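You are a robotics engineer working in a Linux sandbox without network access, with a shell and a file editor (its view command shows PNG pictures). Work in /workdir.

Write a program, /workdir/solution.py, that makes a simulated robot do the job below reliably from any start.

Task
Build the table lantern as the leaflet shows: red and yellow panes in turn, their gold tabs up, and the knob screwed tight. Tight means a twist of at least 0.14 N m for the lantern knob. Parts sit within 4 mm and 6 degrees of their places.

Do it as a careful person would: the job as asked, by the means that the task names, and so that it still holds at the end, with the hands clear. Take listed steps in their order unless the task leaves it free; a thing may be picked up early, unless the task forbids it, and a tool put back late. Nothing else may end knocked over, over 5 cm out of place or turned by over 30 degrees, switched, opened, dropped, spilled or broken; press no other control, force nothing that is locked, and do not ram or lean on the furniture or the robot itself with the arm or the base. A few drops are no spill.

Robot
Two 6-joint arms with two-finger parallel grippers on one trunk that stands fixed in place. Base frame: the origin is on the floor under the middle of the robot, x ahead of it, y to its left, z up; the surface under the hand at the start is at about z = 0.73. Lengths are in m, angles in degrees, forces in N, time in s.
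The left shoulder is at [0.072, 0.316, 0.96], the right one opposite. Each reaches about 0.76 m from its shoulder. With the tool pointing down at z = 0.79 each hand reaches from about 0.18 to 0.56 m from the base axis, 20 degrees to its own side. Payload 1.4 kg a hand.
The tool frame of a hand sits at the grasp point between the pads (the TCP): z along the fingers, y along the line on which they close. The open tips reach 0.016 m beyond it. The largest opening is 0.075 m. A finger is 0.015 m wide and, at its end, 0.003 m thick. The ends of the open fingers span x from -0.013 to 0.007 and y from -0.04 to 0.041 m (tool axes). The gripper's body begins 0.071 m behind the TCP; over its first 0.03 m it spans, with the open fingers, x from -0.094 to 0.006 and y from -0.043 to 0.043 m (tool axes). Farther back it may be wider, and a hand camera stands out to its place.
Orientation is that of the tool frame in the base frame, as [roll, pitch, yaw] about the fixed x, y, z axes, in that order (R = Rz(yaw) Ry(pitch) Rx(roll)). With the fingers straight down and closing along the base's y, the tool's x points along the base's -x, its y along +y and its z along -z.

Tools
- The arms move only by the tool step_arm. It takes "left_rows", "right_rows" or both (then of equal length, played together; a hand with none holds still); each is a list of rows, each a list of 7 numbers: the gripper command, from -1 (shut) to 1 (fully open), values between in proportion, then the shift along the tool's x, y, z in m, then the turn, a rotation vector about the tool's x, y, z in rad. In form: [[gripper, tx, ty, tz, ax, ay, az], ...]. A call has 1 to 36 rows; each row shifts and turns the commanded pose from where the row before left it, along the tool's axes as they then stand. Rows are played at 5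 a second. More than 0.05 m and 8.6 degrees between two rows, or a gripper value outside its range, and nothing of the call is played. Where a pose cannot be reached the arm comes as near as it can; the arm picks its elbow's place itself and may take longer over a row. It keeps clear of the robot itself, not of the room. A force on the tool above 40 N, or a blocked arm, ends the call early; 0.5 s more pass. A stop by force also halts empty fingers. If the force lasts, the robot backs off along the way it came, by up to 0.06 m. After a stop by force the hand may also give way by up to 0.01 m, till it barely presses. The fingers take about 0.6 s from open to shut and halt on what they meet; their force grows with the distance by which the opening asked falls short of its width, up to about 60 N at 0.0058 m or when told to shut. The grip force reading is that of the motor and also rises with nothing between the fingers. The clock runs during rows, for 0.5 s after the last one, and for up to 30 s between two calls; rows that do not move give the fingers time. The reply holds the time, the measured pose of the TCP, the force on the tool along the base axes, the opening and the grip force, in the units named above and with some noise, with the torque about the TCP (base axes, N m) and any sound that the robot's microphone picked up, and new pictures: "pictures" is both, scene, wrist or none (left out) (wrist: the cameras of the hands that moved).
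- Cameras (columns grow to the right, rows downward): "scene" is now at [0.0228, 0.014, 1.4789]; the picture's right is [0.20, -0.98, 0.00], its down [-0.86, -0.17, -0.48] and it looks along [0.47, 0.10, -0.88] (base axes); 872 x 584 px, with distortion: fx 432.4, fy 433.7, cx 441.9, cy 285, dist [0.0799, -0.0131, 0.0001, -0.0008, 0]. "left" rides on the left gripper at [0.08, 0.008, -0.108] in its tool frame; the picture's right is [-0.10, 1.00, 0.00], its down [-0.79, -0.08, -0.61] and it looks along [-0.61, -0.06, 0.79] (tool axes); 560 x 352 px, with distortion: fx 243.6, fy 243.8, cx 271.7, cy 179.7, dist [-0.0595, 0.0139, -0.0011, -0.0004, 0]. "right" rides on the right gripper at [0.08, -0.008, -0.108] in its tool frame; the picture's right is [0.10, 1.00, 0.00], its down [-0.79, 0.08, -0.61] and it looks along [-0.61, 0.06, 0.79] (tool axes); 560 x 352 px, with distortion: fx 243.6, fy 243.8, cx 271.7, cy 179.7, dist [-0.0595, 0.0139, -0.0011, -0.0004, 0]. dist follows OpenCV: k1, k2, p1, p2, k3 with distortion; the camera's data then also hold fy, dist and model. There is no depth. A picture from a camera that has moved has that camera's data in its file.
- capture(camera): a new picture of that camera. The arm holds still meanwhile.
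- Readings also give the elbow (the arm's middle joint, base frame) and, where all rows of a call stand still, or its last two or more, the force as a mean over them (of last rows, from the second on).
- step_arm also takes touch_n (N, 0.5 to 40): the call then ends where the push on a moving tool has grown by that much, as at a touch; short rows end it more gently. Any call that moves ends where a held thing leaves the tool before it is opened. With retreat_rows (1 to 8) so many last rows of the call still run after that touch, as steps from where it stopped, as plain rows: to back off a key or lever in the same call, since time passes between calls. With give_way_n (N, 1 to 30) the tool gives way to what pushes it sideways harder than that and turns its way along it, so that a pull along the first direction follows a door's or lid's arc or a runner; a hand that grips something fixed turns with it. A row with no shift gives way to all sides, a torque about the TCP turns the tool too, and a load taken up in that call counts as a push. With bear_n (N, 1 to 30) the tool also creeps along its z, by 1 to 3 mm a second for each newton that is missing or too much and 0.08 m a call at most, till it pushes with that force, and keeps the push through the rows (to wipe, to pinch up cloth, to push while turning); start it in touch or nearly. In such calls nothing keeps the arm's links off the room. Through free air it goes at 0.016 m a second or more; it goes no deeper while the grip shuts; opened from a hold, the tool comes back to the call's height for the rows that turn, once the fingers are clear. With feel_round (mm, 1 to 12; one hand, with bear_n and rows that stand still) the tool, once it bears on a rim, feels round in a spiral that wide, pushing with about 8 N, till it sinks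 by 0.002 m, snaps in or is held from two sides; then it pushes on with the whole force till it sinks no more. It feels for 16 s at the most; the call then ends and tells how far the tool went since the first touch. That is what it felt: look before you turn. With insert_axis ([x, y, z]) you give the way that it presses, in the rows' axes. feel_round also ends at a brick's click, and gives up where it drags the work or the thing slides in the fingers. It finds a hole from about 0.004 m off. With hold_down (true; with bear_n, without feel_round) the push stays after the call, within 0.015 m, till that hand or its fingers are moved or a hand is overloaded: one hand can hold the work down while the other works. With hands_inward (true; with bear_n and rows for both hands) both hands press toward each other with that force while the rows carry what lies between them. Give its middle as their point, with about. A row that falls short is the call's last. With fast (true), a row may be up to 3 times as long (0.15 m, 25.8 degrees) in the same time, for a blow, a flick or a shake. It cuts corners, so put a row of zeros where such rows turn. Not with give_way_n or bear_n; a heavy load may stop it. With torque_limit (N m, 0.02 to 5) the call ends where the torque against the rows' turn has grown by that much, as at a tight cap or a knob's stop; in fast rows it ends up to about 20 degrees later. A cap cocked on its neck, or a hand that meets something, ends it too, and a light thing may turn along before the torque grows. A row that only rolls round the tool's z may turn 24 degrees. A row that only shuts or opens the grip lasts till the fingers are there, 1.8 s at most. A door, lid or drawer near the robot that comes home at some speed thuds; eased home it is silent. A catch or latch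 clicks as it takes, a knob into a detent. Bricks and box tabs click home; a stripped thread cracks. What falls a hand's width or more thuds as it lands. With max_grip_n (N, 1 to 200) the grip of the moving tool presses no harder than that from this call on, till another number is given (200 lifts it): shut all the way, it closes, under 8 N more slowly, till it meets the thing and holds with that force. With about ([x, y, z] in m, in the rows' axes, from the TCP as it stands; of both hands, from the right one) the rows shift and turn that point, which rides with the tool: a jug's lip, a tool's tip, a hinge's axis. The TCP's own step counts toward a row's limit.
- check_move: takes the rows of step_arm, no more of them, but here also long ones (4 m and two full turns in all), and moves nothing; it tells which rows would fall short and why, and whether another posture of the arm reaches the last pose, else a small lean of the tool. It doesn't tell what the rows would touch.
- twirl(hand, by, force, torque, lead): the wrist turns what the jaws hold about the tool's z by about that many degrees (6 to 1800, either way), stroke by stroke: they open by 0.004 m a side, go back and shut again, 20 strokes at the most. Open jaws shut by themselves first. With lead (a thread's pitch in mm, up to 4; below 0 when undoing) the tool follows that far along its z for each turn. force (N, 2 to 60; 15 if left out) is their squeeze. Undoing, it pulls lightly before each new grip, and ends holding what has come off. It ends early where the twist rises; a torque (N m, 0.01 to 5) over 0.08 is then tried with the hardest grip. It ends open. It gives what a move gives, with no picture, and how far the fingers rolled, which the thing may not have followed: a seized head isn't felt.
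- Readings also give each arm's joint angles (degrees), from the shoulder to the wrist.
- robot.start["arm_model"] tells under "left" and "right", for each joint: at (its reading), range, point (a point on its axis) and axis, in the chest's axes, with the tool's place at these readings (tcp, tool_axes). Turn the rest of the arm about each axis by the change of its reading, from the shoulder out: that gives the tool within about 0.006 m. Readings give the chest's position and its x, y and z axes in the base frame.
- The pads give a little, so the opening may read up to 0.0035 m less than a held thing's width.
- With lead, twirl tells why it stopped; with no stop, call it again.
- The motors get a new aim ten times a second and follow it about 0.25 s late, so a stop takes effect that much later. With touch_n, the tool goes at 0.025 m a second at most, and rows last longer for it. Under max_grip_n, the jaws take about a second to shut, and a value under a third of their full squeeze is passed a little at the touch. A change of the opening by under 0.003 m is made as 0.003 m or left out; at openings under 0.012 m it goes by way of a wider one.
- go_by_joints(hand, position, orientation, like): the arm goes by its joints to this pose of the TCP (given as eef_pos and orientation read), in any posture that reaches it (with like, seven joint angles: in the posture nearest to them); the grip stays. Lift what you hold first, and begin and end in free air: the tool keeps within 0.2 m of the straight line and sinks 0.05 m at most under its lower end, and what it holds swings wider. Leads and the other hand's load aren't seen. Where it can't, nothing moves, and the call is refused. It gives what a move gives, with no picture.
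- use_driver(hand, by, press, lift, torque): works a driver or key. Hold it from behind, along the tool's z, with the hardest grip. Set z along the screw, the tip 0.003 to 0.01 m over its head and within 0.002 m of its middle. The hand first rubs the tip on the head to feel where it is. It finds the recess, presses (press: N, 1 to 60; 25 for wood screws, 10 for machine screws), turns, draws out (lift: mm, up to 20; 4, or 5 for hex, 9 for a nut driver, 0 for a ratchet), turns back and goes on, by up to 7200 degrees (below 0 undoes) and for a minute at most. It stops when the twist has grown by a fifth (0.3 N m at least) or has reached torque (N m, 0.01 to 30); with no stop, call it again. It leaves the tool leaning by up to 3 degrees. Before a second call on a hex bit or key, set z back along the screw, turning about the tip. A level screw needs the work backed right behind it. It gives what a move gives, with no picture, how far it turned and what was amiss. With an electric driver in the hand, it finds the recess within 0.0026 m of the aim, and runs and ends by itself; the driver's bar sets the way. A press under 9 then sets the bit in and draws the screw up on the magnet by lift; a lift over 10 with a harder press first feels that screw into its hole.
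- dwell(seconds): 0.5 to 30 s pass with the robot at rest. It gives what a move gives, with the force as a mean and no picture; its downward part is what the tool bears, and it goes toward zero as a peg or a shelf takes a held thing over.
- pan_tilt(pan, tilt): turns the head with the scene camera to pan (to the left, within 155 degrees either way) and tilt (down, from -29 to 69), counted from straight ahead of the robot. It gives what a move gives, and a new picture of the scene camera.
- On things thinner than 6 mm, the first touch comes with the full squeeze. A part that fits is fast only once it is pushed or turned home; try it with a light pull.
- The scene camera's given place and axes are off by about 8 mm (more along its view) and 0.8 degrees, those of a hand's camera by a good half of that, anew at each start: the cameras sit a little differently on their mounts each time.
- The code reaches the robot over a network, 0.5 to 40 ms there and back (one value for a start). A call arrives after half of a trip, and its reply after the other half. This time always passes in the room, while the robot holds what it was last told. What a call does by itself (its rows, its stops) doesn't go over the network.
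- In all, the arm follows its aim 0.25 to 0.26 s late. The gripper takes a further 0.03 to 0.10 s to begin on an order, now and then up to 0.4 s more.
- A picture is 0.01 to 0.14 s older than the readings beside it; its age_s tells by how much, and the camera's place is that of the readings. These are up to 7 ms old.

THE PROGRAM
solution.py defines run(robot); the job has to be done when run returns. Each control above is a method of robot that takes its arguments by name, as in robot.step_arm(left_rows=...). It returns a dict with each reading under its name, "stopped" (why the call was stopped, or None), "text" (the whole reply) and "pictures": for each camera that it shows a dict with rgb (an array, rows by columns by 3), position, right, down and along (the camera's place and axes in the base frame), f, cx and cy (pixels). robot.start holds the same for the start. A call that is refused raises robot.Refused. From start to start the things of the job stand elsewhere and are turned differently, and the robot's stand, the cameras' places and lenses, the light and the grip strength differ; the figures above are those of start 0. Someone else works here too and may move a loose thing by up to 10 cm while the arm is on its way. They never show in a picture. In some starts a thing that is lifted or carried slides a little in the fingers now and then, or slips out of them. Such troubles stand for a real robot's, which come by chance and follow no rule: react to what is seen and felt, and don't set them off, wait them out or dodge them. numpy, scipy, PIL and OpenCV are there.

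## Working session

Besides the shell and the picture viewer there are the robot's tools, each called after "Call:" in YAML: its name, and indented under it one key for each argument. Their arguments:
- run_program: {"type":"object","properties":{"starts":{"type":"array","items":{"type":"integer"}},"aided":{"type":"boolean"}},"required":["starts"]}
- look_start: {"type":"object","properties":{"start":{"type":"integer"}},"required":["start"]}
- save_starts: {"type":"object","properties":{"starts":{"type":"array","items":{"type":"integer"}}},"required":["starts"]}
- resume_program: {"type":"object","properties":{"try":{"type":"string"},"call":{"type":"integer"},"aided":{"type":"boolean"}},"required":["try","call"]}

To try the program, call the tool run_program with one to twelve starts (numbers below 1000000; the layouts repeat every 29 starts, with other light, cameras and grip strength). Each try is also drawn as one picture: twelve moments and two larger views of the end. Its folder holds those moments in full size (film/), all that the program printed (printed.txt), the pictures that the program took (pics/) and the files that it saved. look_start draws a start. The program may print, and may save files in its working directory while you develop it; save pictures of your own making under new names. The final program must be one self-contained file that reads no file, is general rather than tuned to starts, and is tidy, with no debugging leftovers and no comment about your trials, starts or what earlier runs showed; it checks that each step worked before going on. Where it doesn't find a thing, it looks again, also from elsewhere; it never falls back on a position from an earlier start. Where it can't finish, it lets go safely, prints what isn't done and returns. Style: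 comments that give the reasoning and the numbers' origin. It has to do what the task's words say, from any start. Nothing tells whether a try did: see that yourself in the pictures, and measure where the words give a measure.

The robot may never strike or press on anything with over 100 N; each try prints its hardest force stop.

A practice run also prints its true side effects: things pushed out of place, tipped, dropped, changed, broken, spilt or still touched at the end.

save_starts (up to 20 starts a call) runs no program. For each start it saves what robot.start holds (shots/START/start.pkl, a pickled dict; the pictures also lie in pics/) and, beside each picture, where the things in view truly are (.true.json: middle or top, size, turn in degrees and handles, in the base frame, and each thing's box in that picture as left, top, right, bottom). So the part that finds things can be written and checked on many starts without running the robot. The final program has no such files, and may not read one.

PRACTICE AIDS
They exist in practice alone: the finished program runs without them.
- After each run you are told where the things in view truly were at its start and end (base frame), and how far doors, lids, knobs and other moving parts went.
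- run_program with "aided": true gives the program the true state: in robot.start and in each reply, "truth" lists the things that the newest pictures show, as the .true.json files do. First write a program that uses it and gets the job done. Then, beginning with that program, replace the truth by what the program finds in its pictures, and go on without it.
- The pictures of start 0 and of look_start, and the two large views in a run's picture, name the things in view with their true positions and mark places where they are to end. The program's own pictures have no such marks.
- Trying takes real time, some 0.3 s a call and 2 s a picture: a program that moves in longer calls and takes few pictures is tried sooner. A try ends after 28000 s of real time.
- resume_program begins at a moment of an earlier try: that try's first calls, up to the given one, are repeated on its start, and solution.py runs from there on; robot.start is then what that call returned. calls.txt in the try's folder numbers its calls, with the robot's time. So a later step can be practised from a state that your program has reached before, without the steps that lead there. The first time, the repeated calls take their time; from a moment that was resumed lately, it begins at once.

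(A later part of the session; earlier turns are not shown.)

```bash
cd /workdir && cat src/a_head.py src/b_shape.py src/c_parts.py
```

```text
import itertools
from collections import namedtuple
from functools import lru_cache

import cv2
import numpy as np
from scipy.spatial import ConvexHull, cKDTree
from scipy.spatial.transform import Rotation

MM = 0.001
DEG = np.pi / 180
EYE = np.eye(4)
X, Y, Z = np.eye(3)


# ---------------------------------------------------------------- rigid motions

def rot(vector):
    """Rotation matrix of a rotation vector (Rodrigues)."""
    return cv2.Rodrigues(np.asarray(vector, float))[0]


def rotvec(matrix):
    return Rotation.from_matrix(matrix[:3, :3]).as_rotvec()


def pose(place=(0, 0, 0), turn=None):
    """4 x 4 pose from a place and a rotation (matrix or rotation vector)."""
    T = np.eye(4)
    T[:3, 3] = place
    if turn is not None:
        T[:3, :3] = turn if np.ndim(turn) == 2 else rot(turn)
    return T


def inv(T):
    return pose(-T[:3, :3].T @ T[:3, 3], T[:3, :3].T)


def apply(T, points):
    return np.asarray(points) @ T[:3, :3].T + T[:3, 3]


def nudge(T, step):
    """T shifted and turned by a small step given in its own axes."""
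    return T @ pose(step[:3], step[3:])


def step_between(A, B):
    """The step, in A's axes, that nudges A to B."""
    D = inv(A) @ B
    return np.r_[D[:3, 3], rotvec(D)]


def adjoint(T):
    """Takes a small step in T's axes to the same motion in the outer axes."""
    R = T[:3, :3]
    return np.block([[R, np.cross(T[:3, 3], R.T).T], [0 * R, R]])


def spread(shift, turn):
    """Standard deviations of a pose from mm and degrees (one number or three each)."""
    return np.r_[np.ones(3) * shift * MM, np.ones(3) * turn * DEG]


def doubt(shift, turn, at=EYE):
    """Covariance of a pose that is off by so many mm and degrees in the frame `at`."""
    root = adjoint(at) * spread(shift, turn)
    return root @ root.T


def raised(T, height):
    return pose(height * Z) @ T


def spins(count):
    return np.array([pose(turn=2 * np.pi * k / count * Z) for k in range(count)])


def gap_between(A, B):
    """Shift and turn, in the outer axes, that take pose A to pose B."""
    return np.r_[B[:3, 3] - A[:3, 3], rotvec(B[:3, :3] @ A[:3, :3].T)]


def unit(v):
    return v / np.linalg.norm(v, axis=-1, keepdims=True)


def heading(angle):
    return np.array([np.cos(angle), np.sin(angle), 0.0])


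def yaw_of(T):
    return np.arctan2(T[1, 0], T[0, 0])


def tilt_of(T):
    return np.arccos(np.clip(T[2, 2], -1, 1))


def wrap(angle, period=2 * np.pi):
    return (angle + period / 2) % period - period / 2


# ---------------------------------------------------------------- shapes

class Shape:
    """A rigid thing: the edges that show in a picture, and convex solids that hide and collide."""

    SPACING = 2.5 * MM      # between edge points: 2 to 4 pixels in a hand camera

    def __init__(self):
        self.points = np.zeros((0, 3))
        self.tangents = np.zeros((0, 3))
        self.lathes = []
        self.planes = np.zeros((0, 4))
        self.first_plane = []
        self.solids = []
        self.corners = np.zeros((0, 3))
        self.skin = np.zeros((0, 3))

    def add_edges(self, points, tangents, at):
        self.points = np.vstack([self.points, apply(at, points)])
        self.tangents = np.vstack([self.tangents, tangents @ at[:3, :3].T])

    def line(self, a, b, at=EYE):
        a, b = np.asarray(a, float), np.asarray(b, float)
        count = max(1, int(np.linalg.norm(b - a) / self.SPACING))
        share = (np.arange(count)[:, None] + 0.5) / count
        self.add_edges(a + share * (b - a), np.tile(unit(b - a), (count, 1)), at)

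    def loop(self, corners, at=EYE):
        for a, b in zip(corners, np.roll(corners, -1, axis=0)):
            self.line(a, b, at)

    def circle(self, radius, z, at=EYE):
        angle = np.linspace(0, 2 * np.pi, max(12, int(2 * np.pi * radius / self.SPACING)), endpoint=False)
        c, s = np.cos(angle), np.sin(angle)
        self.add_edges(np.c_[radius * c, radius * s, z + 0 * c], np.c_[-s, c, 0 * c], at)

    def solid(self, corners, at=EYE):
        corners = apply(at, corners)
        hull = ConvexHull(corners)
        planes = np.unique(hull.equations.round(6), axis=0)
        self.first_plane.append(len(self.planes))
        self.planes = np.vstack([self.planes, planes])
        self.solids.append(corners)
        self.corners = np.vstack(self.solids)
        # Points all over the surface, one to a cell of 6 mm, stand for the solid as an obstacle.
        shares = np.array([(i, j, 24 - i - j) for i in range(25) for j in range(25 - i)]) / 24
        points = np.vstack([corners, *(shares @ corners[hull.simplices])])
        self.skin = np.vstack([self.skin, points[np.unique(points // (6 * MM), axis=0, return_index=True)[1]]])

    def prism(self, outline, z0, z1, at=EYE, edges=True):
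        low, high = (np.c_[outline, np.full(len(outline), z)] for z in (z0, z1))
        self.solid(np.vstack([low, high]), at)
        if edges:
            self.loop(low, at)
            self.loop(high, at)
            for a, b in zip(low, high):
                self.line(a, b, at)

    def lathe(self, profile, at=EYE, solid=True):
        """A convex turned body from (radius, z) pairs; its outline depends on the view."""
        if solid:
            self.solid(np.vstack([np.c_[polygon(r, 10), np.full(10, z)] for r, z in profile]), at)
        for (r0, z0), (r1, z1) in zip(profile, profile[1:]):
            count = max(1, int(np.hypot(r1 - r0, z1 - z0) / self.SPACING))
            share = (np.arange(count) + 0.5) / count
            self.lathes.append((at, r0 + share * (r1 - r0), z0 + share * (z1 - z0), (r1 - r0) / (z1 - z0)))

    def edges(self, eye):
        """All edge points and their tangents as seen from a place in the shape's own frame."""
        points, tangents = [self.points], [self.tangents]
        for at, r, z, slope in self.lathes:
            e = apply(inv(at), eye)
            # On the outline the surface normal (cos a, sin a, -slope) is square to the line of sight.
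            cosine = (r + slope * (e[2] - z)) / max(np.hypot(e[0], e[1]), 1e-6)
            ok = np.abs(cosine) < 1
            for side in (-1, 1):
                a = np.arctan2(e[1], e[0]) + side * np.arccos(cosine[ok])
                c, s = np.cos(a), np.sin(a)
                points.append(apply(at, np.c_[r[ok] * c, r[ok] * s, z[ok]]))
                tangents.append(unit(np.c_[slope * c, slope * s, 1 + 0 * c]) @ at[:3, :3].T)
        return np.vstack(points), np.vstack(tangents)

    def hides(self, points, eye, grow):
        """Which of the lines from the points to the eye pass through the shape, grown by so much."""
        if not self.first_plane:
            return np.zeros(len(points), bool)
        normals, offsets = self.planes[:, :3], self.planes[:, 3] - grow
        start = (points @ normals.T + offsets).astype(np.float32)
        change = (normals @ eye + offsets).astype(np.float32) - start
        crossing = -start / np.where(np.abs(change) < 1e-9, 1e-9, change)
        enter = np.maximum.reduceat(np.where(change < 0, crossing, 0), self.first_plane, axis=1)
        leave = np.minimum.reduceat(np.where(change >= 0, crossing, 1), self.first_plane, axis=1)
        return (np.maximum(enter, 0) < np.minimum(leave, 1)).any(axis=1)

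    def distance(self, points):
        """A lower bound of each point's distance from the shape; below 0 inside it."""
        heights = points @ self.planes[:, :3].T + self.planes[:, 3]
        return np.maximum.reduceat(heights, self.first_plane, axis=1).min(axis=1)


class Group:
    """Several shapes, as (shape, pose) pairs, that are matched to a picture as one."""

    def __init__(self, members):
        self.members = members
        self.skin = np.vstack([apply(T, shape.skin) for shape, T in members])

    def edges(self, eye):
        each = [(T, *shape.edges(apply(inv(T), eye))) for shape, T in self.members]
        return np.vstack([apply(T, points) for T, points, _ in each]), np.vstack([along @ T[:3, :3].T for T, _, along in each])

    def hides(self, points, eye, grow):
        hidden = np.zeros(len(points), bool)
        for shape, T in self.members:
            hidden[~hidden] = shape.hides(apply(inv(T), points[~hidden]), apply(inv(T), eye), grow)
        return hidden


def polygon(radius, count=6):
    angle = np.arange(count) * 2 * np.pi / count
    return radius * np.c_[np.cos(angle), np.sin(angle)]


def rectangle(length, width):
    return np.array([[1, 1], [-1, 1], [-1, -1], [1, -1]]) * [length / 2, width / 2]




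# ---------------------------------------------------------------- the parts
# Sizes are in mm, measured in calibrated pictures. Each part's frame has z up from its bottom;
# the hexagons have a corner on x.

TABLE, JAW_SPAN = 0.73, 0.075
TABLE_SIZE = np.array([0.7, 1.19])
SOCKETS = [pose(85 * MM * heading(k * 60 * DEG)) for k in range(6)]
# A slot's y points outward, as a pane's does, and its x along the side.
SLOTS = [pose(73.6 * MM * heading((k * 60 + 30) * DEG), (k - 1) * 60 * DEG * Z) for k in range(6)]
COLLARS = [pose(np.array([55 * i, 27 * j, 20]) * MM) for i in (-1, 0, 1) for j in (-1, 1)]
BAYS = [pose(np.array([0, 50 * i - 125, 14]) * MM) for i in range(6)]
FLOOR, POST, PEG, CROWN, PANE = np.array([26.5, 141, 13, 12, 153]) * MM


def mm(*values):
    return np.array(values, float) * MM


def add_rails(shape, profile, edges):
    """The pair of rails on each side of a hexagon, from (distance to the slot's middle, z) pairs."""
    for at in SLOTS:
        for side in (-1, 1):
            shape.solid(mm(*[(x, side * y, z) for y, z in profile for x in (-35, 35)]), at)
            for y, z in edges:
                shape.line(mm(-31, side * y, z), mm(31, side * y, z), at)


def foot_shape():
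    shape = Shape()
    shape.prism(polygon(112 * MM), 2.3 * MM, 11.8 * MM)
    shape.prism(polygon(106.1 * MM), 16.5 * MM, 26.2 * MM)
    for radius, top, at in [(24.7, 38, EYE)] + [(11.1, 40, at) for at in SOCKETS]:
        shape.lathe(mm((radius, 26.2), (radius, top)), at)
        shape.circle(radius * MM, top * MM, at)
    add_rails(shape, [(3, 26.2), (3, 35.3), (5.8, 37.3), (8.3, 37.3), (8.3, 26.2)], [(5.8, 37.3), (8.3, 37.3), (8.3, 26.2)])
    return shape


def crown_shape():
    shape = Shape()
    for at in SOCKETS:
        shape.lathe(mm((11.1, 0), (11.1, 11.7)), at)
        for radius, z in mm((11.1, 0), (11.1, 11.7), (5.1, 11.7)):
            shape.circle(radius, z, at)
    add_rails(shape, [(3.2, 0), (3.2, 9.7), (5, 11.7), (11, 11.7), (11, 0)], [(3.2, 0), (5, 11.7), (11, 11.7), (11, 0)])
    return shape


def candle_shape():
    shape = Shape()
    shape.lathe(mm((19, 0), (19, 70)))
    shape.circle(19 * MM, 0)
    shape.circle(19 * MM, 70 * MM)
    shape.lathe(mm((2, 74), (5, 81), (1, 94)))
    return shape


def post_shape():
    shape = Shape()
    for radius, low, high in [(4.5, 1, 13), (7.5, 13, 22), (7.5, 42, 99), (7.5, 119, 128), (4.5, 128, 140)]:
        shape.lathe(mm((radius, low), (radius, high)))
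    for radius, z in mm((3.8, 0), (7.5, 13), (7.5, 128), (3.8, 141)):
        shape.circle(radius, z)
    shape.prism(polygon(6.5 * MM, 8), 13 * MM, 128 * MM, edges=False)
    return shape


def stand_shape():
    shape = Shape()
    shape.prism(rectangle(150 * MM, 95 * MM), 0, 17 * MM)
    for at in COLLARS:
        shape.lathe(mm((10.7, -3), (10.7, 14)), at)
        shape.circle(10.7 * MM, 14 * MM, at)
    return shape


def pane_shape():
    shape = Shape()
    shape.prism(rectangle(59.6 * MM, 5 * MM), 0, PANE)
    for y in (-2.5, 2.5):
        shape.loop(mm((-26.3, y, 14.5), (26.3, y, 14.5), (26.3, y, 124.5), (-26.3, y, 124.5)))
        for z in (144.3, 150.7):
            shape.line(mm(-16, y, z), mm(16, y, z))
    return shape


def ground_shape():
    """The rim of a pane's picture, where only the ground colour shows."""
    shape = Shape()
    shape.prism(rectangle(59.6 * MM, 5 * MM), 0, PANE, edges=False)
    for y in (-2.5, 2.5):
        shape.loop(mm((-22, y, 20), (22, y, 20), (22, y, 119), (-22, y, 119)))
    return shape


def rack_shape():
    shape = Shape()
    shape.prism(rectangle(84 * MM, 284 * MM), 0, 12.4 * MM)
    for at in BAYS:
        for y in (-5, 5):
            shape.prism(rectangle(73 * MM, 4 * MM), 0, 23 * MM, at @ pose(mm(0, y, 0)))
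    return shape


def roof_shape(whole=True):
    """Not whole: only the boss and its stud count in a picture."""
    shape = Shape()
    for radius, low, high in mm((70.3, 0, 8.2), (79, 8.2, 23.3), (108, 23.3, 27.1)):
        shape.prism(polygon(radius), low, high, edges=whole)
    ridge = mm((107.2, 27.2), (73.6, 34.1), (44.4, 45.7), (17.7, 64.3))
    for (r0, z0), (r1, z1) in zip(ridge, ridge[1:]):
        shape.solid(np.vstack([np.c_[polygon(r), np.full(6, z - MM)] for r, z in ((r0, z0), (r1, z1))]))
        for corner in spins(6) if whole else []:
            rod = corner @ pose([r0, 0, z0], np.arctan2(r1 - r0, z1 - z0) * Y)
            shape.lathe([(1.8 * MM, 0), (1.8 * MM, np.hypot(r1 - r0, z1 - z0))], rod, solid=False)
    shape.lathe(mm((14.7, 64.5), (14.7, 86.5)))
    shape.circle(14.7 * MM, 64.5 * MM)
    shape.circle(14.7 * MM, 86.5 * MM)
    shape.lathe(mm((2.7, 86.5), (2.7, 97), (1.7, 99)))
    return shape


def knob_shape():
    shape = Shape()
    shape.lathe(mm((14, 0), (14, 16), (5.7, 21.4)))
    shape.lathe(mm((5.7, 21.4), (8.3, 27.2), (2.6, 36.5)))
    for radius, z in mm((14, 0), (14, 16), (2.6, 36.5)):
        shape.circle(radius, z)
    return shape


def leaflet_shape():
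    """An A3 board that leans back, with the edges of its title and of the hexagon printed on it."""
    shape, board = Shape(), pose(turn=31 * DEG * Y)
    shape.loop(mm((0, 212, 0), (0, -212, 0), (0, -212, 301), (0, 212, 301)), board)
    shape.loop(np.c_[np.zeros(6), polygon(55 * MM) + mm(-142, 63)], board)
    for z in (277, 294):
        shape.line(mm(0, 198, z), mm(0, -34, z), board)
    for y, z in itertools.product(np.arange(-159, 160, 106), (50, 150, 251)):
        shape.prism(rectangle(6 * MM, 106 * MM), -50 * MM, 50 * MM, board @ pose(mm(3.5, y, z)), edges=False)
    return shape


def table_shape():
    """The far edge and the two sides; the near edge may lie under the robot's platform."""
    shape, corners = Shape(), np.c_[rectangle(*TABLE_SIZE), np.zeros(4)]
    for a, b in ((1, 0), (0, 3), (3, 2)):
        shape.line(corners[a], corners[b])
    return shape


@lru_cache(maxsize=None)
def jaw_shape(gap):
    """Fingers and gripper body in the tool's frame, at an opening in mm."""
    shape = Shape()
    for side in (-1, 1):
        def corners(*points):
            return mm(*[(x, side * (gap / 2 + y), z) for x, y, z in points])

        # Cross-sections: z, the far edge's x, the pad's y, the back's y. The near face is at x = 6.
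        sections = [(15, -7, -0.6, 2.9), (-12.3, -31, 0.9, 7.3), (-50, -66, 3, 23.1), (-66, -80, 4, 27)]
        for pair in zip(sections, sections[1:]):
            shape.solid(corners(*[(x, y, z) for z, far, pad, back in pair for x in (6, far) for y in (pad, back)]))
        lines = [((6, 2.85, 12.8), (6, 7.3, -12.3)), ((6, 7.3, -12.3), (6, 23.1, -50))]
        if gap > 30:
            lines += [((-6.8, -0.58, 12.8), (-47, 2.1, -30)), ((6, -0.58, 12.8), (6, 3, -50))]
        for line in lines:
            shape.line(*corners(*line))
    shape.solid(mm(*[(x, y, z) for x in (-94, 7) for y in (-52, 52) for z in (-65, -100)]))
    return shape


def wrist_shape():
    """The gripper's motor and the hand camera on its stalk, in the tool's frame."""
    shape = Shape()
    shape.prism(polygon(40 * MM, 8), -200 * MM, -100 * MM, pose(mm(-44, 0, 0)), edges=False)
    shape.prism(rectangle(34 * MM, 48 * MM), -28 * MM, 3 * MM, pose(mm(80, 0, -108), -37.6 * DEG * Y), edges=False)
    shape.solid(mm(*[(x, y, z) for x in (-10, 85) for y in (-15, 15) for z in (-115, -145)]))
    return shape


def link_shape(length, near, far):
    """A link along z; it stands out by `near` on the inside of the arm's bend and by `far` outside."""
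    shape = Shape()
    shape.solid(mm(*[(x, y, z) for x in (near, -far) for y in (-38, 38) for z in (-35, length + 35)]))
    return shape


def trunk_shape():
    """The robot's own platform and the pole of its head, in the room's frame."""
    shape = Shape()
    for y in np.arange(-387, 388, 86):
        shape.prism(rectangle(130 * MM, 86 * MM), 0.77, 0.872, pose(mm(100, y, 0)), edges=False)
    for z in np.arange(0.87, 1.5, 0.1):
        shape.prism(polygon(36 * MM, 8), z, z + 0.1, pose(mm(-55, 0, 0)), edges=False)
    return shape
```

```bash
cd /workdir && cat src/d_view.py src/e_a_kin.py src/e_parts_how.py
```

```text
# ---------------------------------------------------------------- pictures

class View:
    """One picture, with its lens and the edge maps that shapes are matched against."""

    BINS = 8                # edge directions told apart in the coarse search

    def __init__(self, picture):
        self.rgb = picture['rgb'].astype(np.float32) / 255
        self.height, self.width = self.rgb.shape[:2]
        self.focal = np.array([picture['f'], picture.get('fy', picture['f'])])
        self.centre = np.array([picture['cx'], picture['cy']])
        self.dist = np.asarray(picture.get('dist', np.zeros(5)), float)
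        axes = np.c_[picture['right'], picture['down'], picture['along']]
        self.read = pose(picture['position'], Rotation.from_matrix(axes).as_matrix())
        # Edges are located in the picture as it is, but their strength counts against the
        # brightness around them, so that dark wood in shadow weighs like a lit table.
        self.smooth = cv2.GaussianBlur(self.rgb, (0, 0), 0.6)
        self.level = np.sqrt(cv2.GaussianBlur(self.rgb.max(axis=2), (0, 0), 2.0) + 0.05)
        self.maps = {}

    def project(self, points):
        """Pixels of points given in the camera's frame."""
        x, y = np.moveaxis(points[..., :2] / np.maximum(points[..., 2:], 0.01), -1, 0)
        k1, k2, p1, p2, k3 = self.dist
        r2 = np.minimum(x * x + y * y, 3.0)     # the lens formula holds only inside the picture
        radial = 1 + r2 * (k1 + r2 * (k2 + r2 * k3))
        u = x * radial + 2 * p1 * x * y + p2 * (r2 + 2 * x * x)
        v = y * radial + 2 * p2 * x * y + p1 * (r2 + 2 * y * y)
        return np.stack([u, v], axis=-1) * self.focal + self.centre

    def rays(self, pixels):
        """Lines of sight (z = 1) of pixels."""
        matrix = np.array([[self.focal[0], 0, self.centre[0]], [0, self.focal[1], self.centre[1]], [0, 0, 1]])
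        flat = cv2.undistortPoints(np.asarray(pixels, float).reshape(-1, 1, 2), matrix, self.dist)[:, 0]
        return np.c_[flat, np.ones(len(flat))]

    def inside(self, pixels, margin=3):
        return ((pixels > margin) & (pixels < [self.width - 1 - margin, self.height - 1 - margin])).all(axis=-1)

    @staticmethod
    def sample(image, pixels):
        """Image values at a table (rows x columns x 2) of pixels."""
        return cv2.remap(image, pixels.astype(np.float32), None, cv2.INTER_LINEAR, borderMode=cv2.BORDER_REPLICATE)

    def warm(self, table):
        """Where the picture is redder or yellower than the grey table (these pixels), as every part is."""
        red, _, blue = cv2.split(cv2.GaussianBlur(self.rgb, (0, 0), 1.2))
        warmth = (red - blue) / (red + blue + 0.05)
        local = cv2.morphologyEx(warmth, cv2.MORPH_TOPHAT, np.ones((171, 171), np.uint8))
        return (local > 0.05) & (warmth > np.median(warmth[self.index(table)]) + 0.03)

    def depths(self, hiders):
        """How far off the known shapes are in the pixels that they take up, with a rim of two; 9 m elsewhere."""
        depth = np.full((self.height, self.width), 9, np.float32)
        solids = [apply(T, corners) for shape, T, _ in hiders for corners in shape.solids]
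        for seen in sorted(solids, key=lambda seen: -seen[:, 2].mean()):
            if seen[:, 2].min() > 0.02:
                cv2.fillConvexPoly(depth, cv2.convexHull(np.rint(self.project(seen)).astype(np.int32)), seen[:, 2].mean())
        depth[[0, -1]] = depth[:, [0, -1]] = 0
        return cv2.erode(depth, np.ones((5, 5), np.uint8))

    def index(self, pixels):
        """Row and column of the nearest pixels inside the picture."""
        return (np.clip(pixels[..., 1] + 0.5, 0, self.height - 1).astype(int),
                np.clip(pixels[..., 0] + 0.5, 0, self.width - 1).astype(int))

    def edge_map(self, reach):
        """For each direction, how well an edge runs within about `reach` pixels of each pixel."""
        if reach not in self.maps:
            gx, gy = (cv2.Sobel(self.smooth, cv2.CV_32F, *order, scale=1 / 8) for order in ((1, 0), (0, 1)))
            xx, xy, yy = ((a * b).sum(axis=2) / self.level ** 2 for a, b in ((gx, gx), (gx, gy), (gy, gy)))
            layers = []
            for angle in np.arange(self.BINS) * np.pi / self.BINS:
                c, s = np.cos(angle), np.sin(angle)
                across = np.maximum(c * c * xx + 2 * c * s * xy + s * s * yy, 0)
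                layer = (across / (xx + yy + 1e-6)) ** 3 * across / (across + 0.08 ** 2)
                if reach > 1:
                    disc = cv2.getStructuringElement(cv2.MORPH_ELLIPSE, (reach | 1, reach | 1))
                    layer = cv2.dilate(layer.astype(np.float32), disc)
                layer = cv2.GaussianBlur(layer.astype(np.float32), (0, 0), 0.6 * reach)
                # Clutter has edges everywhere; taking off part of the local mean keeps it from attracting.
                layer -= 0.5 * cv2.GaussianBlur(layer, (0, 0), 2 * reach + 3)
                layer[[0, -1]] = layer[:, [0, -1]] = 0
                layers.append(layer)
            self.maps[reach] = np.array(layers)
        return self.maps[reach]

    def edge_score(self, pixels, normals, reach):
        """Edge-map values at the pixels, for edges with these normals."""
        layer = np.rint(np.arctan2(normals[..., 1], normals[..., 0]) * self.BINS / np.pi).astype(int) % self.BINS
        return self.edge_map(reach)[(layer, *self.index(pixels))]

    def nearest_edges(self, pixels, normals, reach):
        """Along each normal: the distance to the likeliest edge, its weight (0: none) and its way to the light."""
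        step = 0.5
        steps = np.arange(-reach - 1.5, reach + 1.51, step)
        along = normals[:, ::-1] * [1, -1]
        line = pixels[:, None] + steps[None, :, None] * normals[:, None]
        profile = sum(self.sample(self.smooth, line + t * along[:, None]) for t in (-1, 0, 1)) / 3
        change = profile[:, 2:] - profile[:, :-2]
        slope = np.linalg.norm(change, axis=2) / self.sample(self.level, pixels[:, None])
        before, middle, after = slope[:, :-2], slope[:, 1:-1], slope[:, 2:]
        steps = steps[2:-2]
        merit = middle * ((middle >= before) & (middle > after)) * np.exp(-0.5 * (steps / (0.6 * reach)) ** 2)
        best = (np.arange(len(pixels)), merit.argmax(axis=1))
        bend = np.minimum(before[best] - 2 * middle[best] + after[best], -1e-9)
        distance = steps[best[1]] + step * np.clip(0.5 * (before[best] - after[best]) / bend, -0.5, 0.5)
        # Grain alone gives slopes up to about 0.02.
        weight = np.clip((middle[best] - 0.02) / 0.08, 0, 1) * (merit[best] > 0)
        return distance, weight, unit(change[:, 1:-1][best] + 1e-9).sum(axis=1) / np.sqrt(3)


def visible_edges(view, shape, T, hiders):
    """The edge points of a shape at T (camera frame) that show: points, tangents in its own frame.

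    hiders lists (shape, pose in the camera frame, margin) of all else that may be in the way.
    """
    eye = inv(T)[:3, 3]
    points, tangents = shape.edges(eye)
    seen = apply(T, points)
    keep = (seen[:, 2] > 0.03) & view.inside(view.project(seen))
    points, tangents = points[keep], tangents[keep]
    for other, place, margin in [(shape, T, -0.3 * MM)] + hiders:
        back = inv(place)
        keep = ~other.hides(apply(back @ T, points), back[:3, 3], margin)
        points, tangents = points[keep], tangents[keep]
    return points, tangents


def edge_pixels(view, T, points, tangents):
    """Pixels, picture normals and foreshortening (pixels per edge point) of edge points."""
    pixels = view.project(apply(T, points))
    along = view.project(apply(T, points + 0.1 * Shape.SPACING * tangents)) - pixels
    length = np.linalg.norm(along, axis=1) + 1e-9
    return pixels, along[:, ::-1] * [1, -1] / length[:, None], 10 * length


class Search:
    """What a picture leaves unexplained: the warm pixels that no known thing takes up."""

    def __init__(self, view, camera, places, hiders):
        self.view, self.camera, self.places = view, camera, places
        self.depths = view.depths(hiders)
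        self.covered = self.depths < 9
        table = view.project(apply(inv(camera), places))
        bare = table[~self.covered[view.index(table)]]
        self.fresh = ~self.covered & (view.warm(bare) if len(bare) > 100 else False)

    def fills(self, points):
        """The share of points (camera frame, ... x n x 3) that are not on bare table; 0 unless some explain fresh pixels."""
        where = self.view.index(self.view.project(points))
        return (self.fresh | self.covered)[where].mean(axis=-1) * (self.fresh[where].mean(axis=-1) > 0.15)

    def poses(self, shape, rests):
        """Tries a shape in each rest pose at each place; returns the best few distinct poses in the room."""
        random, back, view = np.random.default_rng(0), inv(self.camera), self.view
        shifts = (self.places @ back[:3, :3].T).astype(np.float32)
        skin, outlines, found = random.choice(shape.skin, 32), {}, []
        reach = 3 if self.camera[2, 3] > TABLE + 0.5 else 5       # about half the places' spacing, in pixels
        for rest in rests:
            T, kept = back @ rest, np.arange(len(shifts))
            for count in (6, 32):
                filled = self.fills(apply(T, skin[:count]).astype(np.float32) + shifts[kept, None])
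                kept, filled = kept[filled > 0.65], filled[filled > 0.65]
            # Which edges show changes little within some 15 degrees of view.
            eyes = (self.camera[:3, 3] - self.places[kept] - rest[:3, 3]) @ rest[:3, :3]
            sides = np.rint(4 * unit(eyes))
            for key in np.unique(sides, axis=0):
                same = (sides == key).all(axis=1)
                if tuple(key) not in outlines:
                    points, tangents = shape.edges(eyes[same][0])
                    shown = random.permutation(len(points))[:600]
                    shown = shown[~shape.hides(points[shown], eyes[same][0], -0.3 * MM)][:150]
                    outlines[tuple(key)] = points[shown], points[shown] + MM * tangents[shown]
                seen, ahead = (apply(T, points).astype(np.float32) + shifts[kept[same], None] for points in outlines[tuple(key)])
                pixels = view.project(seen)
                shows = seen[..., 2] < self.depths[view.index(pixels)]
                scores = view.edge_score(pixels, (view.project(ahead) - pixels)[..., ::-1] * [1, -1], reach) * shows
                scores = scores.mean(axis=1) / np.sqrt(shows.mean(axis=1) + 0.01) + 0.1 * filled[same]
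                found += [(score, place, rest) for score, place in zip(scores, self.places[kept[same]])]
        best, apart = [], max(12 * MM, 0.1 * np.ptp(skin, axis=0).max())
        for _, place, rest in sorted(found, key=lambda entry: -entry[0])[:600]:
            T = pose(place) @ rest
            if len(best) < 8 and all(np.abs(apply(T, skin) - apply(other, skin)).max() > apart for other in best):
                best.append(T)
        return best


# ---------------------------------------------------------------- kinematics

class Linkage:
    """One arm in closed form. Joints: swing, shoulder, elbow, wrist pitch, wrist yaw, roll.

    The three middle joints bend in one upright plane and are counted from straight up;
    the lengths and ranges are those of robot.start['arm_model'].
    """

    SHOULDER, UPPER, FORE, CRANK, WRIST = 0.02, 0.264, 0.245, 0.06, 0.074
    TCP = np.array([0.044, 0, 0.166])       # from the wrist's centre, in the tool's axes
    LOW = np.array([-140, -88, 14, -88, -88, -118]) * DEG       # the elbow is stretched at 14
    HIGH = np.array([140, 118, 175, 88, 88, 118]) * DEG

    def __init__(self, start, side):
        points = np.array(start['arm_model'][side]['point']) + start['chest position']
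        self.base = np.array([*points[0, :2], points[1, 2]])

    def frames(self, q):
        """Tool pose, and a point on and the axis of each joint, for joint angles (... x 6)."""
        swing, shoulder, elbow, pitch, yaw, roll = np.moveaxis(q, -1, 0)
        out = np.stack([np.cos(swing), np.sin(swing), 0 * swing], axis=-1)
        across = np.cross(Z, out)

        def leaning(angle):
            return np.sin(angle)[..., None] * out + np.cos(angle)[..., None] * Z

        bend = shoulder + elbow + pitch
        points = [self.base + 0 * out, self.base + self.SHOULDER * out]
        points.append(points[-1] + self.UPPER * leaning(shoulder))
        points.append(points[-1] + self.FORE * leaning(shoulder + elbow) + self.CRANK * leaning(shoulder + elbow - np.pi / 2))
        points += 2 * [points[-1] + self.WRIST * leaning(bend)]
        hinge = leaning(bend + np.pi / 2)
        z = np.cos(yaw)[..., None] * leaning(bend) - np.sin(yaw)[..., None] * across
        x = np.cos(roll)[..., None] * hinge + np.sin(roll)[..., None] * np.cross(z, hinge)
        T = np.zeros(q.shape[:-1] + (4, 4))
        T[..., :3, :3] = np.stack([x, np.cross(z, x), z], axis=-1)
        T[..., :3, 3] = points[-1] + T[..., :3, :3] @ self.TCP
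        T[..., 3, 3] = 1
        return T, np.stack(points, axis=-2), np.stack([Z + 0 * out, across, across, across, hinge, z], axis=-2)

    def tool(self, q):
        return self.frames(q)[0]

    def joints(self, T):
        """Joint angles for tool poses (... x 4 x 4); out of reach, the elbow comes out below its range."""
        centre = T[..., :3, 3] - T[..., :3, :3] @ self.TCP - self.base
        swing = np.arctan2(centre[..., 1], centre[..., 0])
        c, s = np.cos(swing)[..., None], np.sin(swing)[..., None]
        out, across = c * T[..., 0, :3] + s * T[..., 1, :3], c * T[..., 1, :3] - s * T[..., 0, :3]
        bend = np.arctan2(out[..., 2], T[..., 2, 2]) % (2 * np.pi)
        reach = np.hypot(centre[..., 0], centre[..., 1]) - self.SHOULDER - self.WRIST * np.sin(bend)
        rise = centre[..., 2] - self.WRIST * np.cos(bend)
        fore = np.hypot(self.FORE, self.CRANK)
        cosine = (reach ** 2 + rise ** 2 - self.UPPER ** 2 - fore ** 2) / (2 * self.UPPER * fore)
        knee = np.arccos(np.clip(cosine, -1, 1)) - np.maximum(cosine - 1, 0)
        shoulder = np.arctan2(reach, rise) - np.arctan2(fore * np.sin(knee), self.UPPER + fore * np.cos(knee))
        elbow = knee + np.arctan2(self.CRANK, self.FORE)
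        return np.stack([swing, shoulder, elbow, bend - shoulder - elbow,
                         -np.arcsin(np.clip(across[..., 2], -1, 1)), np.arctan2(across[..., 0], across[..., 1])], axis=-1)

    def room(self, q):
        """The least angle left to the end of any joint's range; the elbow's stretch counts a third."""
        low = (q - self.LOW) * [1, 1, 1 / 3, 1, 1, 1]
        return np.minimum(low, self.HIGH - q).min(axis=-1)


def grasp(place, facing, pitch):
    """Tool pose at a place: the fingers point down, then swing up by pitch toward the heading `facing`."""
    return pose(place, rot(facing * Z) @ rot((np.pi - pitch) * Y))


# ---------------------------------------------------------------- how each part is held and fitted

PAD = pose(mm(0, 0, 8))     # the middle of the pads' ends, where they touch first
AROUND = range(0, 360, 15)

# holds: tool poses in the part's frame; width and opening of the jaws in m; squeeze in N;
# tilt: the tool's lean from upright, in degrees, that serves best.
Grip = namedtuple('Grip', 'holds width opening squeeze tilt')

# entry: the part's height over its seat at the first touch; rest: the height at which it is let go;
# points: the places on it that must meet their counterparts, to within `tolerance`;
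# play: how loosely it sits, in mm and degrees.
Joint = namedtuple('Joint', 'entry rest points tolerance play')

# period: the turn in degrees after which it looks the same (0: any); rests: how it can lie on the table;
# share: how much of its outline a picture must show; weight in N; rise: the lift that frees it;
# grips and side_grips: for when it is upright and when it lies on its side.
Kind = namedtuple('Kind', 'shape period rests share weight rise grips side_grips joint',
                  defaults=(0.5, 0, 0, (), (), None))


def grasps(place, facings, pitches, at=EYE):
    """Tool poses, in a part's frame, that have the pads at a place; angles in degrees."""
    return np.array([at @ grasp(place, f * DEG, p * DEG) @ inv(PAD) for p in pitches for f in facings])


def side_grasps(place, facing=180):
    """Holds on a lying part from above, with the hand either way round, leaning toward the part's top."""
    pitches = np.arange(45, 91, 5)
    return np.vstack([grasps(place, [facing], pitches), grasps(place, [facing + 180], -pitches)])


def lying(height, middle, up=X):
    """A part on its side, with the axis `up` upward and its middle over the origin."""
    turn = np.array([Z, np.cross(up, Z), up])
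    return pose(height * MM * Z, turn) @ pose(-middle * MM * Z)


TIP = np.zeros((1, 3))
KINDS = {
    'foot': Kind(foot_shape(), 60, [EYE], 0.5, 8.0, 25 * MM,
                 [Grip(grasps(mm(0, 0, 37), AROUND, (5, 15, 25, 35)), 49.4 * MM, 62 * MM, 60, 10)]),
    'roof': Kind(roof_shape(), 60, [EYE], 0.4, 2.5, 50 * MM,
                 [Grip(grasps(mm(0, 0, 79), AROUND, range(5, 61, 5)), 30 * MM, 50 * MM, 60, 25)], (),
                 Joint(14 * MM, 0, np.c_[polygon(70 * MM), np.zeros(6)], 1.2 * MM, ([1, 1, .5], [.3, .3, 1.5]))),
    # The crown is held across the two rails of one side.
    'crown': Kind(crown_shape(), 60, [EYE], 0.5, 0.8, 50 * MM,
                  [Grip(np.vstack([grasps(mm(0, 0, 10.5), (0, 180), range(0, 41, 10), at) for at in SLOTS]),
                        22 * MM, 45 * MM, 60, 20)], (),
                  Joint(13 * MM, 0, np.array(SOCKETS)[:, :3, 3], 1.2 * MM, ([1, 1, .5], [.3, .3, .5]))),
    'rack': Kind(rack_shape(), 180, [EYE], 0.45),
    'stand': Kind(stand_shape(), 180, [EYE], 0.45),
    'leaflet': Kind(leaflet_shape(), 90, [EYE], 0.4),
    'post': Kind(post_shape(), 0, [lying(7.5, 70.5)], 0.4, 0.3, 40 * MM,
                 [Grip(grasps(mm(0, 0, 92), AROUND, range(15, 46, 5)), 16 * MM, 32 * MM, 60, 25)],
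                 [Grip(side_grasps(mm(3.5, 0, 80)), 16 * MM, 36 * MM, 60, 20)],
                 Joint(13.5 * MM, 0, TIP, 0.7 * MM, ([.4, .4, .5], [.5, .5, 0]))),
    # A pane is held at its tab, by the faces or by the edges, and let go before the fingers meet the crown.
    'pane': Kind(pane_shape(), 360, [lying(2.5, 76.5, Y)], 0.5, 0.3, 35 * MM,
                 [Grip(grasps(mm(0, 0, 147), (0, 180), range(-10, 51, 5)), 5 * MM, 22 * MM, 40, 20),
                  Grip(grasps(mm(0, 0, 147), (90, 270), range(20, 51, 5)), 60 * MM, 72 * MM, 20, 25)],
                 [Grip(side_grasps(mm(0, 7.5, 140), 270), 60 * MM, 75 * MM, 30, 20)],
                 Joint(140 * MM, 5 * MM, mm((-30, 0, 0), (30, 0, 0)), 0.7 * MM, ([.7, .5, .5], [.3, .3, .5]))),
    'candle': Kind(candle_shape(), 0, [EYE, lying(19, 35)], 0.5, 0.6, 50 * MM,
                   [Grip(grasps(mm(0, 0, 55), AROUND, range(5, 51, 5)), 38 * MM, 55 * MM, 20, 25)],
                   [Grip(side_grasps(mm(0, 0, 50)), 38 * MM, 58 * MM, 30, 20)],
                   Joint(12 * MM, 0, TIP, 0.6 * MM, ([.7, .7, .5], [.3, .3, 0]))),
    # The knob slides 7 mm onto the stud before the thread takes.
    'knob': Kind(knob_shape(), 0, [lying(14, 18), EYE], 0.5, 0.3, 40 * MM,
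                 [Grip(grasps(mm(0, 0, 11.5), AROUND, range(20, 46, 5)), 28 * MM, 50 * MM, 30, 35)],
                 [Grip(side_grasps(mm(0, 0, 11)), 28 * MM, 50 * MM, 30, 20)],
                 Joint(7 * MM, 0, TIP, 0.4 * MM, ([.5, .5, 1], [1, 1, 0]))),
}


def flat(T):
    """The upright pose on the table below T, with the same heading."""
    return pose([*T[:2, 3], TABLE], yaw_of(T) * Z)
```

```bash
cd /workdir && cat src/f_belief.py src/g_arm.py
```

```text
# ---------------------------------------------------------------- what is known, and how well

FIXED = np.zeros((6, 6))


class Belief:
    """One Kalman filter over the errors of all things, cameras and arms.

    The readings are off by up to 6 degrees and the fits are about a millimetre wide, so every
    picture serves both to place the things in it and to calibrate the arm that took it.
    """

    SIZE = 220

    def __init__(self):
        self.cover = np.zeros((self.SIZE, self.SIZE))
        self.members = []

    def enrol(self, member, cover):
        start = self.members[-1].block.stop if self.members else 0
        member.block = slice(start, start + len(cover))
        self.members.append(member)
        self.loosen(member.block, cover)

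    def save(self):
        return self.cover.copy(), [dict(vars(member)) for member in self.members]

    def restore(self, saved):
        self.cover = saved[0].copy()
        for member, values in zip(self.members, saved[1]):
            vars(member).update(values)

    def loosen(self, block, cover):
        self.cover[block, block] += cover

    def recast(self, block, jacobian):
        """Makes a block's errors a linear function of all present errors."""
        self.cover[block] = jacobian @ self.cover
        self.cover[:, block] = self.cover @ jacobian.T

    def learn(self, jacobian, surprise, noise):
        shared = self.cover @ jacobian.T
        gain = np.linalg.solve(jacobian @ shared + noise, shared.T).T
        self.cover -= gain @ shared.T
        self.cover = (self.cover + self.cover.T) / 2
        for member in self.members:
            member.correct(gain[member.block] @ surprise)


class Thing:
    """A part, a holder or a camera, posed in its parent: the room (None), another thing or an arm."""

    def __init__(self, belief, name, shape=None, parent=None, T=EYE, cover=FIXED):
        self.belief, self.name, self.shape, self.parent, self.T = belief, name, shape, parent, T
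        self.slip = FIXED       # how it may be found shifted without warning
        self.lost = False
        belief.enrol(self, cover)

    def put(self, parent, T, cover, slip=FIXED):
        """Gives it a new pose that owes nothing to the old one."""
        self.parent, self.T, self.slip, self.lost = parent, T, slip, False
        self.belief.recast(self.block, np.zeros((6, Belief.SIZE)))
        self.belief.loosen(self.block, cover)

    def pass_to(self, parent, cover, slip):
        """Gives it a new parent where it stands; cover is what the change may do to its pose."""
        T = self.world()
        self.belief.recast(self.block, adjoint(inv(T)) @ (self.jacobian() - parent.jacobian()))
        self.belief.loosen(self.block, cover)
        self.parent, self.T, self.slip = parent, inv(parent.world()) @ T, slip

    def world(self):
        return self.parent.world() @ self.T if self.parent else self.T

    def jacobian(self):
        """Its motion in the room's axes for each error in the filter."""
        J = self.parent.jacobian() if self.parent else np.zeros((6, Belief.SIZE))
        J[:, self.block] = adjoint(self.world())
        return J

    def correct(self, step):
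        self.T = nudge(self.T, step)


def edge_slopes(view, T, points, normals):
    """How far each edge point moves across its edge, in pixels, for each small step of the pose."""
    seen = apply(T, points)
    pixels = view.project(seen)
    slope = np.stack([((view.project(seen + 1e-5 * axis) - pixels) * normals).sum(axis=1) for axis in T[:3, :3].T], axis=1) / 1e-5
    return np.c_[slope, np.cross(points, slope)]


class Fit:
    """The pose of a shape in a picture, found near a forecast T whose covariance is `cover`."""

    def __init__(self, view, shape, T, cover, hiders):
        self.view, self.forecast = view, T
        self.cover = cover + doubt(0.05, 0.02)
        self.step, self.information = np.zeros(6), np.zeros((6, 6))
        self.share = self.length = 0.0
        points, tangents = visible_edges(view, shape, T, hiders)
        if len(points) < 15:
            return
        _, normals, lengths = edge_pixels(view, T, points, tangents)
        slopes = edge_slopes(view, T, points, normals)
        blur = np.percentile(np.sqrt(((slopes @ self.cover) * slopes).sum(axis=1)), 90)
        if blur > 1.2:
            self.search(points, normals, lengths, blur)
            points, tangents = visible_edges(view, shape, self.pose(), hiders)
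        if len(points) >= 15:
            self.refine(points, tangents)

    def pose(self):
        return nudge(self.forecast, self.step)

    def search(self, points, normals, lengths, blur):
        """Breeds random poses toward the best overlap with ever sharper edge maps."""
        random = np.random.default_rng(0)
        chosen = np.argsort(random.random(len(points)) / np.minimum(lengths, 2.5))[:240]
        points, normals = points[chosen], normals[chosen]
        root = np.linalg.cholesky(self.cover)
        draws = random.normal(size=(int(min(400 * blur, 5000)), 6))
        draws[0] = 0
        for reach, kept in [(9, 100), (9, 60), (5, 40), (5, 30), (3, 30), (3, 20), (1, 20), (1, 10)]:
            if reach > 1.5 * blur + 1.5:
                continue
            steps = draws @ root.T
            turned = points @ Rotation.from_rotvec(steps[:, 3:]).as_matrix().transpose(0, 2, 1)
            pixels = self.view.project(apply(self.forecast, turned + steps[:, None, :3]).astype(np.float32))
            score = self.view.edge_score(pixels, normals[None], reach).mean(axis=1) - 0.003 * (draws ** 2).sum(axis=1)
            best = draws[np.argsort(-score)[:kept]]
            a, b, c = best[random.integers(kept, size=(3, 500))]
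            draws = np.vstack([best, a + 0.6 * (b - c)])
        self.step = root @ draws[0]

    def refine(self, points, tangents):
        """Draws each edge point to the nearest edge in the picture, by robust least squares.

        Blur and gloss shift all edges toward the dark by up to half a pixel. That shift is fitted
        too, for on a slender part it would pass for several millimetres of distance.
        """
        prior, bias = np.linalg.inv(self.cover), 0.0
        for reach in (3, 2.5, 2, 2, 1.5, 1.5):
            T = self.pose()
            pixels, normals, lengths = edge_pixels(self.view, T, points, tangents)
            distance, strength, lighter = self.view.nearest_edges(pixels, normals, reach)
            slopes = edge_slopes(self.view, T, points, normals)
            lengths = np.minimum(lengths, 2.5)
            # Neighbouring points err alike, so each 2.5 pixels of edge count with an error of 1 pixel.
            miss = distance - bias * lighter
            weight = strength * lengths / 2.5 / (1 + (4 * miss / reach) ** 2)
            to_bias = weight * lighter / (weight @ lighter ** 2 + 1 / 0.4 ** 2)
            weighted = slopes.T * weight - np.outer(slopes.T @ (weight * lighter), to_bias)
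            self.information = weighted @ slopes
            change = np.linalg.solve(self.information + prior, weighted @ distance - prior @ self.step)
            self.step, bias = self.step + change, to_bias @ (distance - slopes @ change)
        self.bias = bias
        self.seen = points[strength > 0.2]
        self.length = lengths.sum()
        self.share = lengths[(np.abs(miss) < 0.7) & (strength > 0.2)].sum() / self.length

    def reading(self):
        """What the picture alone says: the step from the forecast, and its covariance."""
        faint = 1e-4 * np.linalg.inv(self.cover)
        noise = np.linalg.inv(self.information + faint)
        step = self.step + noise @ np.linalg.solve(self.cover, self.step)
        # Shading and small errors of the shapes leave an outline off by 0.3 mm and 0.3 pixels, however
        # long it is. That tells most on the distance and the tilt, which are judged by its size.
        middle = self.seen.mean(axis=0)
        sight = middle - inv(self.pose())[:3, 3]
        size = np.linalg.norm(np.cross(self.seen - middle, unit(sight)), axis=1).mean()
        error = np.hypot(0.3 * MM, 0.3 * np.linalg.norm(sight) / self.view.focal[0])
        depth = np.r_[sight * error / size, 0, 0, 0]
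        return step, noise + np.outer(depth, depth) + doubt(0.3, 0.6 * error / size / DEG, pose(middle))


# ---------------------------------------------------------------- the arms

def read_pose(reply, side):
    turn = Rotation.from_euler('xyz', reply[side + '_orientation'], degrees=True)
    return pose(reply[side + '_eef_pos'], turn.as_matrix())


class Arm:
    """An arm as it truly stands, given its readings and the errors learnt so far."""

    # Errors of the six joints, in degrees: prior mean and spread, from fits of pictures to readings.
    # The rows multiply: 1, the gravity torque (N m), its sign, the last direction of travel, and 1
    # again for a rest that holds only while the posture changes little.
    ERRORS = np.array([[0, 0, 0, 1.5, 0, 0], [0, .047, .02, .35, .6, 0], [0, 0, 0, .1, .1, 0],
                       [-.15, -.045, 0, -.03, -.06, -.07], [0, 0, 0, 0, 0, 0]]) * DEG
    SPREADS = np.array([[.7, .7, .7, 2.2, 2.2, 2.2], [0, .03, .04, .2, .4, 0], [0, 0, 0, .1, .1, .05],
                        [.05, .04, .03, .04, .05, .06], [.08, .08, .08, .12, .15, .15]]) * DEG
    MASSES = [0, 1.3, 0.9, 0.45, 0.4, 0.7]      # kg, carried beyond each joint
    STIFFNESS = np.array([80, 80, 80, 14, 10, 10])      # N m / rad, from pressing on the table
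    LINKS = [link_shape(264, 38, 38), link_shape(252, 35, 70), link_shape(74, 35, 70)]
    WRIST = wrist_shape()

    def __init__(self, belief, start, side):
        self.belief, self.side = belief, side
        self.linkage = Linkage(start, side)
        self.base = Thing(belief, 'base', T=pose(self.linkage.base + mm(5, 0, 0), -0.6 * DEG * Y), cover=doubt([6, 4, 4], [.4, .6, .3]))
        self.errors = self.ERRORS.copy()
        belief.enrol(self, np.diag(self.SPREADS.ravel() ** 2))
        self.command = read_pose(start, side)
        self.q = self.linkage.joints(self.command)
        self.gap, self.grip, self.twist = start[side + '_finger_gap'], 1.0, 0.0
        self.travel = np.zeros(6)
        self.holding, self.span, self.weight = None, 0.0, 0.0      # of a held thing: its Grip, the gap on it, its weight
        # How far the command has to lead a joint that moves backward or forward; refined in use.
        self.lead = np.array([[-.3, -.6, -.75, -.4, -.45, -.4], [.3, .6, .3, .4, .45, .4]]) * DEG
        self.mount = inv(self.command) @ View(start['pictures'][side]).read
        self.camera = Thing(belief, side, parent=self, T=self.mount, cover=doubt([3, 2.5, 4.5], 0.35))

    def factors(self, q, travel):
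        T, points, axes = self.linkage.frames(q)
        ends = np.concatenate([points[..., 1:, :], T[..., None, :3, 3]], axis=-2)
        moments = (points + ends) / 2 * np.c_[self.MASSES]
        beyond = np.cumsum(moments[..., ::-1, :], axis=-2)[..., ::-1, :] - points * np.c_[np.cumsum(self.MASSES[::-1])[::-1]]
        torque = (np.cross(beyond, -9.81 * Z) * axes).sum(axis=-1)
        return np.stack(np.broadcast_arrays(1.0, torque, np.tanh(torque / 0.05), travel, 1.0), axis=-2)

    def bent(self, q, travel=None):
        """True joint angles for read ones."""
        return q + (self.factors(q, self.travel if travel is None else travel) * self.errors).sum(axis=-2)

    def sag(self, q):
        """The joints' give under each newton that hangs from the tool, with the sign that makes up for it."""
        T, points, axes = self.linkage.frames(q)
        return np.cross(axes, T[:3, 3] - points)[:, 2] / self.STIFFNESS

    def shift(self):
        return self.base.T @ pose(-self.linkage.base)

    def world(self, q=None):
        return self.shift() @ self.linkage.tool(self.bent(self.q if q is None else q))

    def joints_for(self, T, travel=None):
        """The readings at which the tool is truly at T (... x 4 x 4)."""
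        q = true = self.linkage.joints(inv(self.shift()) @ T)
        for _ in range(2):
            q = q + true - self.bent(q, travel)
        return q

    def jacobian(self):
        _, points, axes = self.linkage.frames(self.bent(self.q))
        twists = adjoint(self.shift()) @ np.c_[np.cross(points, axes), axes].T
        J = self.base.jacobian()
        J[:, self.block] = np.hstack([twists * factor for factor in self.factors(self.q, self.travel)])
        return J

    def correct(self, step):
        self.errors = self.errors + step.reshape(self.errors.shape)

    def moved(self, path):
        """Takes note of joint readings passed on the way, the last being the present one."""
        change = np.linalg.norm(path[-1] - self.q)
        for q in path:
            self.travel = np.clip(self.travel + (q - self.q) / (0.25 * DEG), -1, 1)
            self.q = q
        kept, rest = np.exp(-change / (40 * DEG)), slice(self.block.stop - 6, self.block.stop)
        self.errors[-1] *= kept
        self.belief.cover[rest] *= kept
        self.belief.cover[:, rest] *= kept
        self.belief.loosen(rest, np.diag(self.SPREADS[-1] ** 2) * (1 - kept ** 2))

    def bodies(self, q=None, gap=None):
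        """(shape, pose in the room) of the jaws, the wrist and the three links."""
        T, points, axes = self.linkage.frames(self.bent(self.q if q is None else q))
        places = [T, T]
        for a, b in zip(points[1:4], points[2:5]):
            places.append(pose(a, np.c_[np.cross(axes[1], unit(b - a)), axes[1], unit(b - a)]))
        shapes = [jaw_shape(round((self.gap if gap is None else gap) / MM)), self.WRIST] + self.LINKS
        return [(shape, self.shift() @ place) for shape, place in zip(shapes, places)]
```

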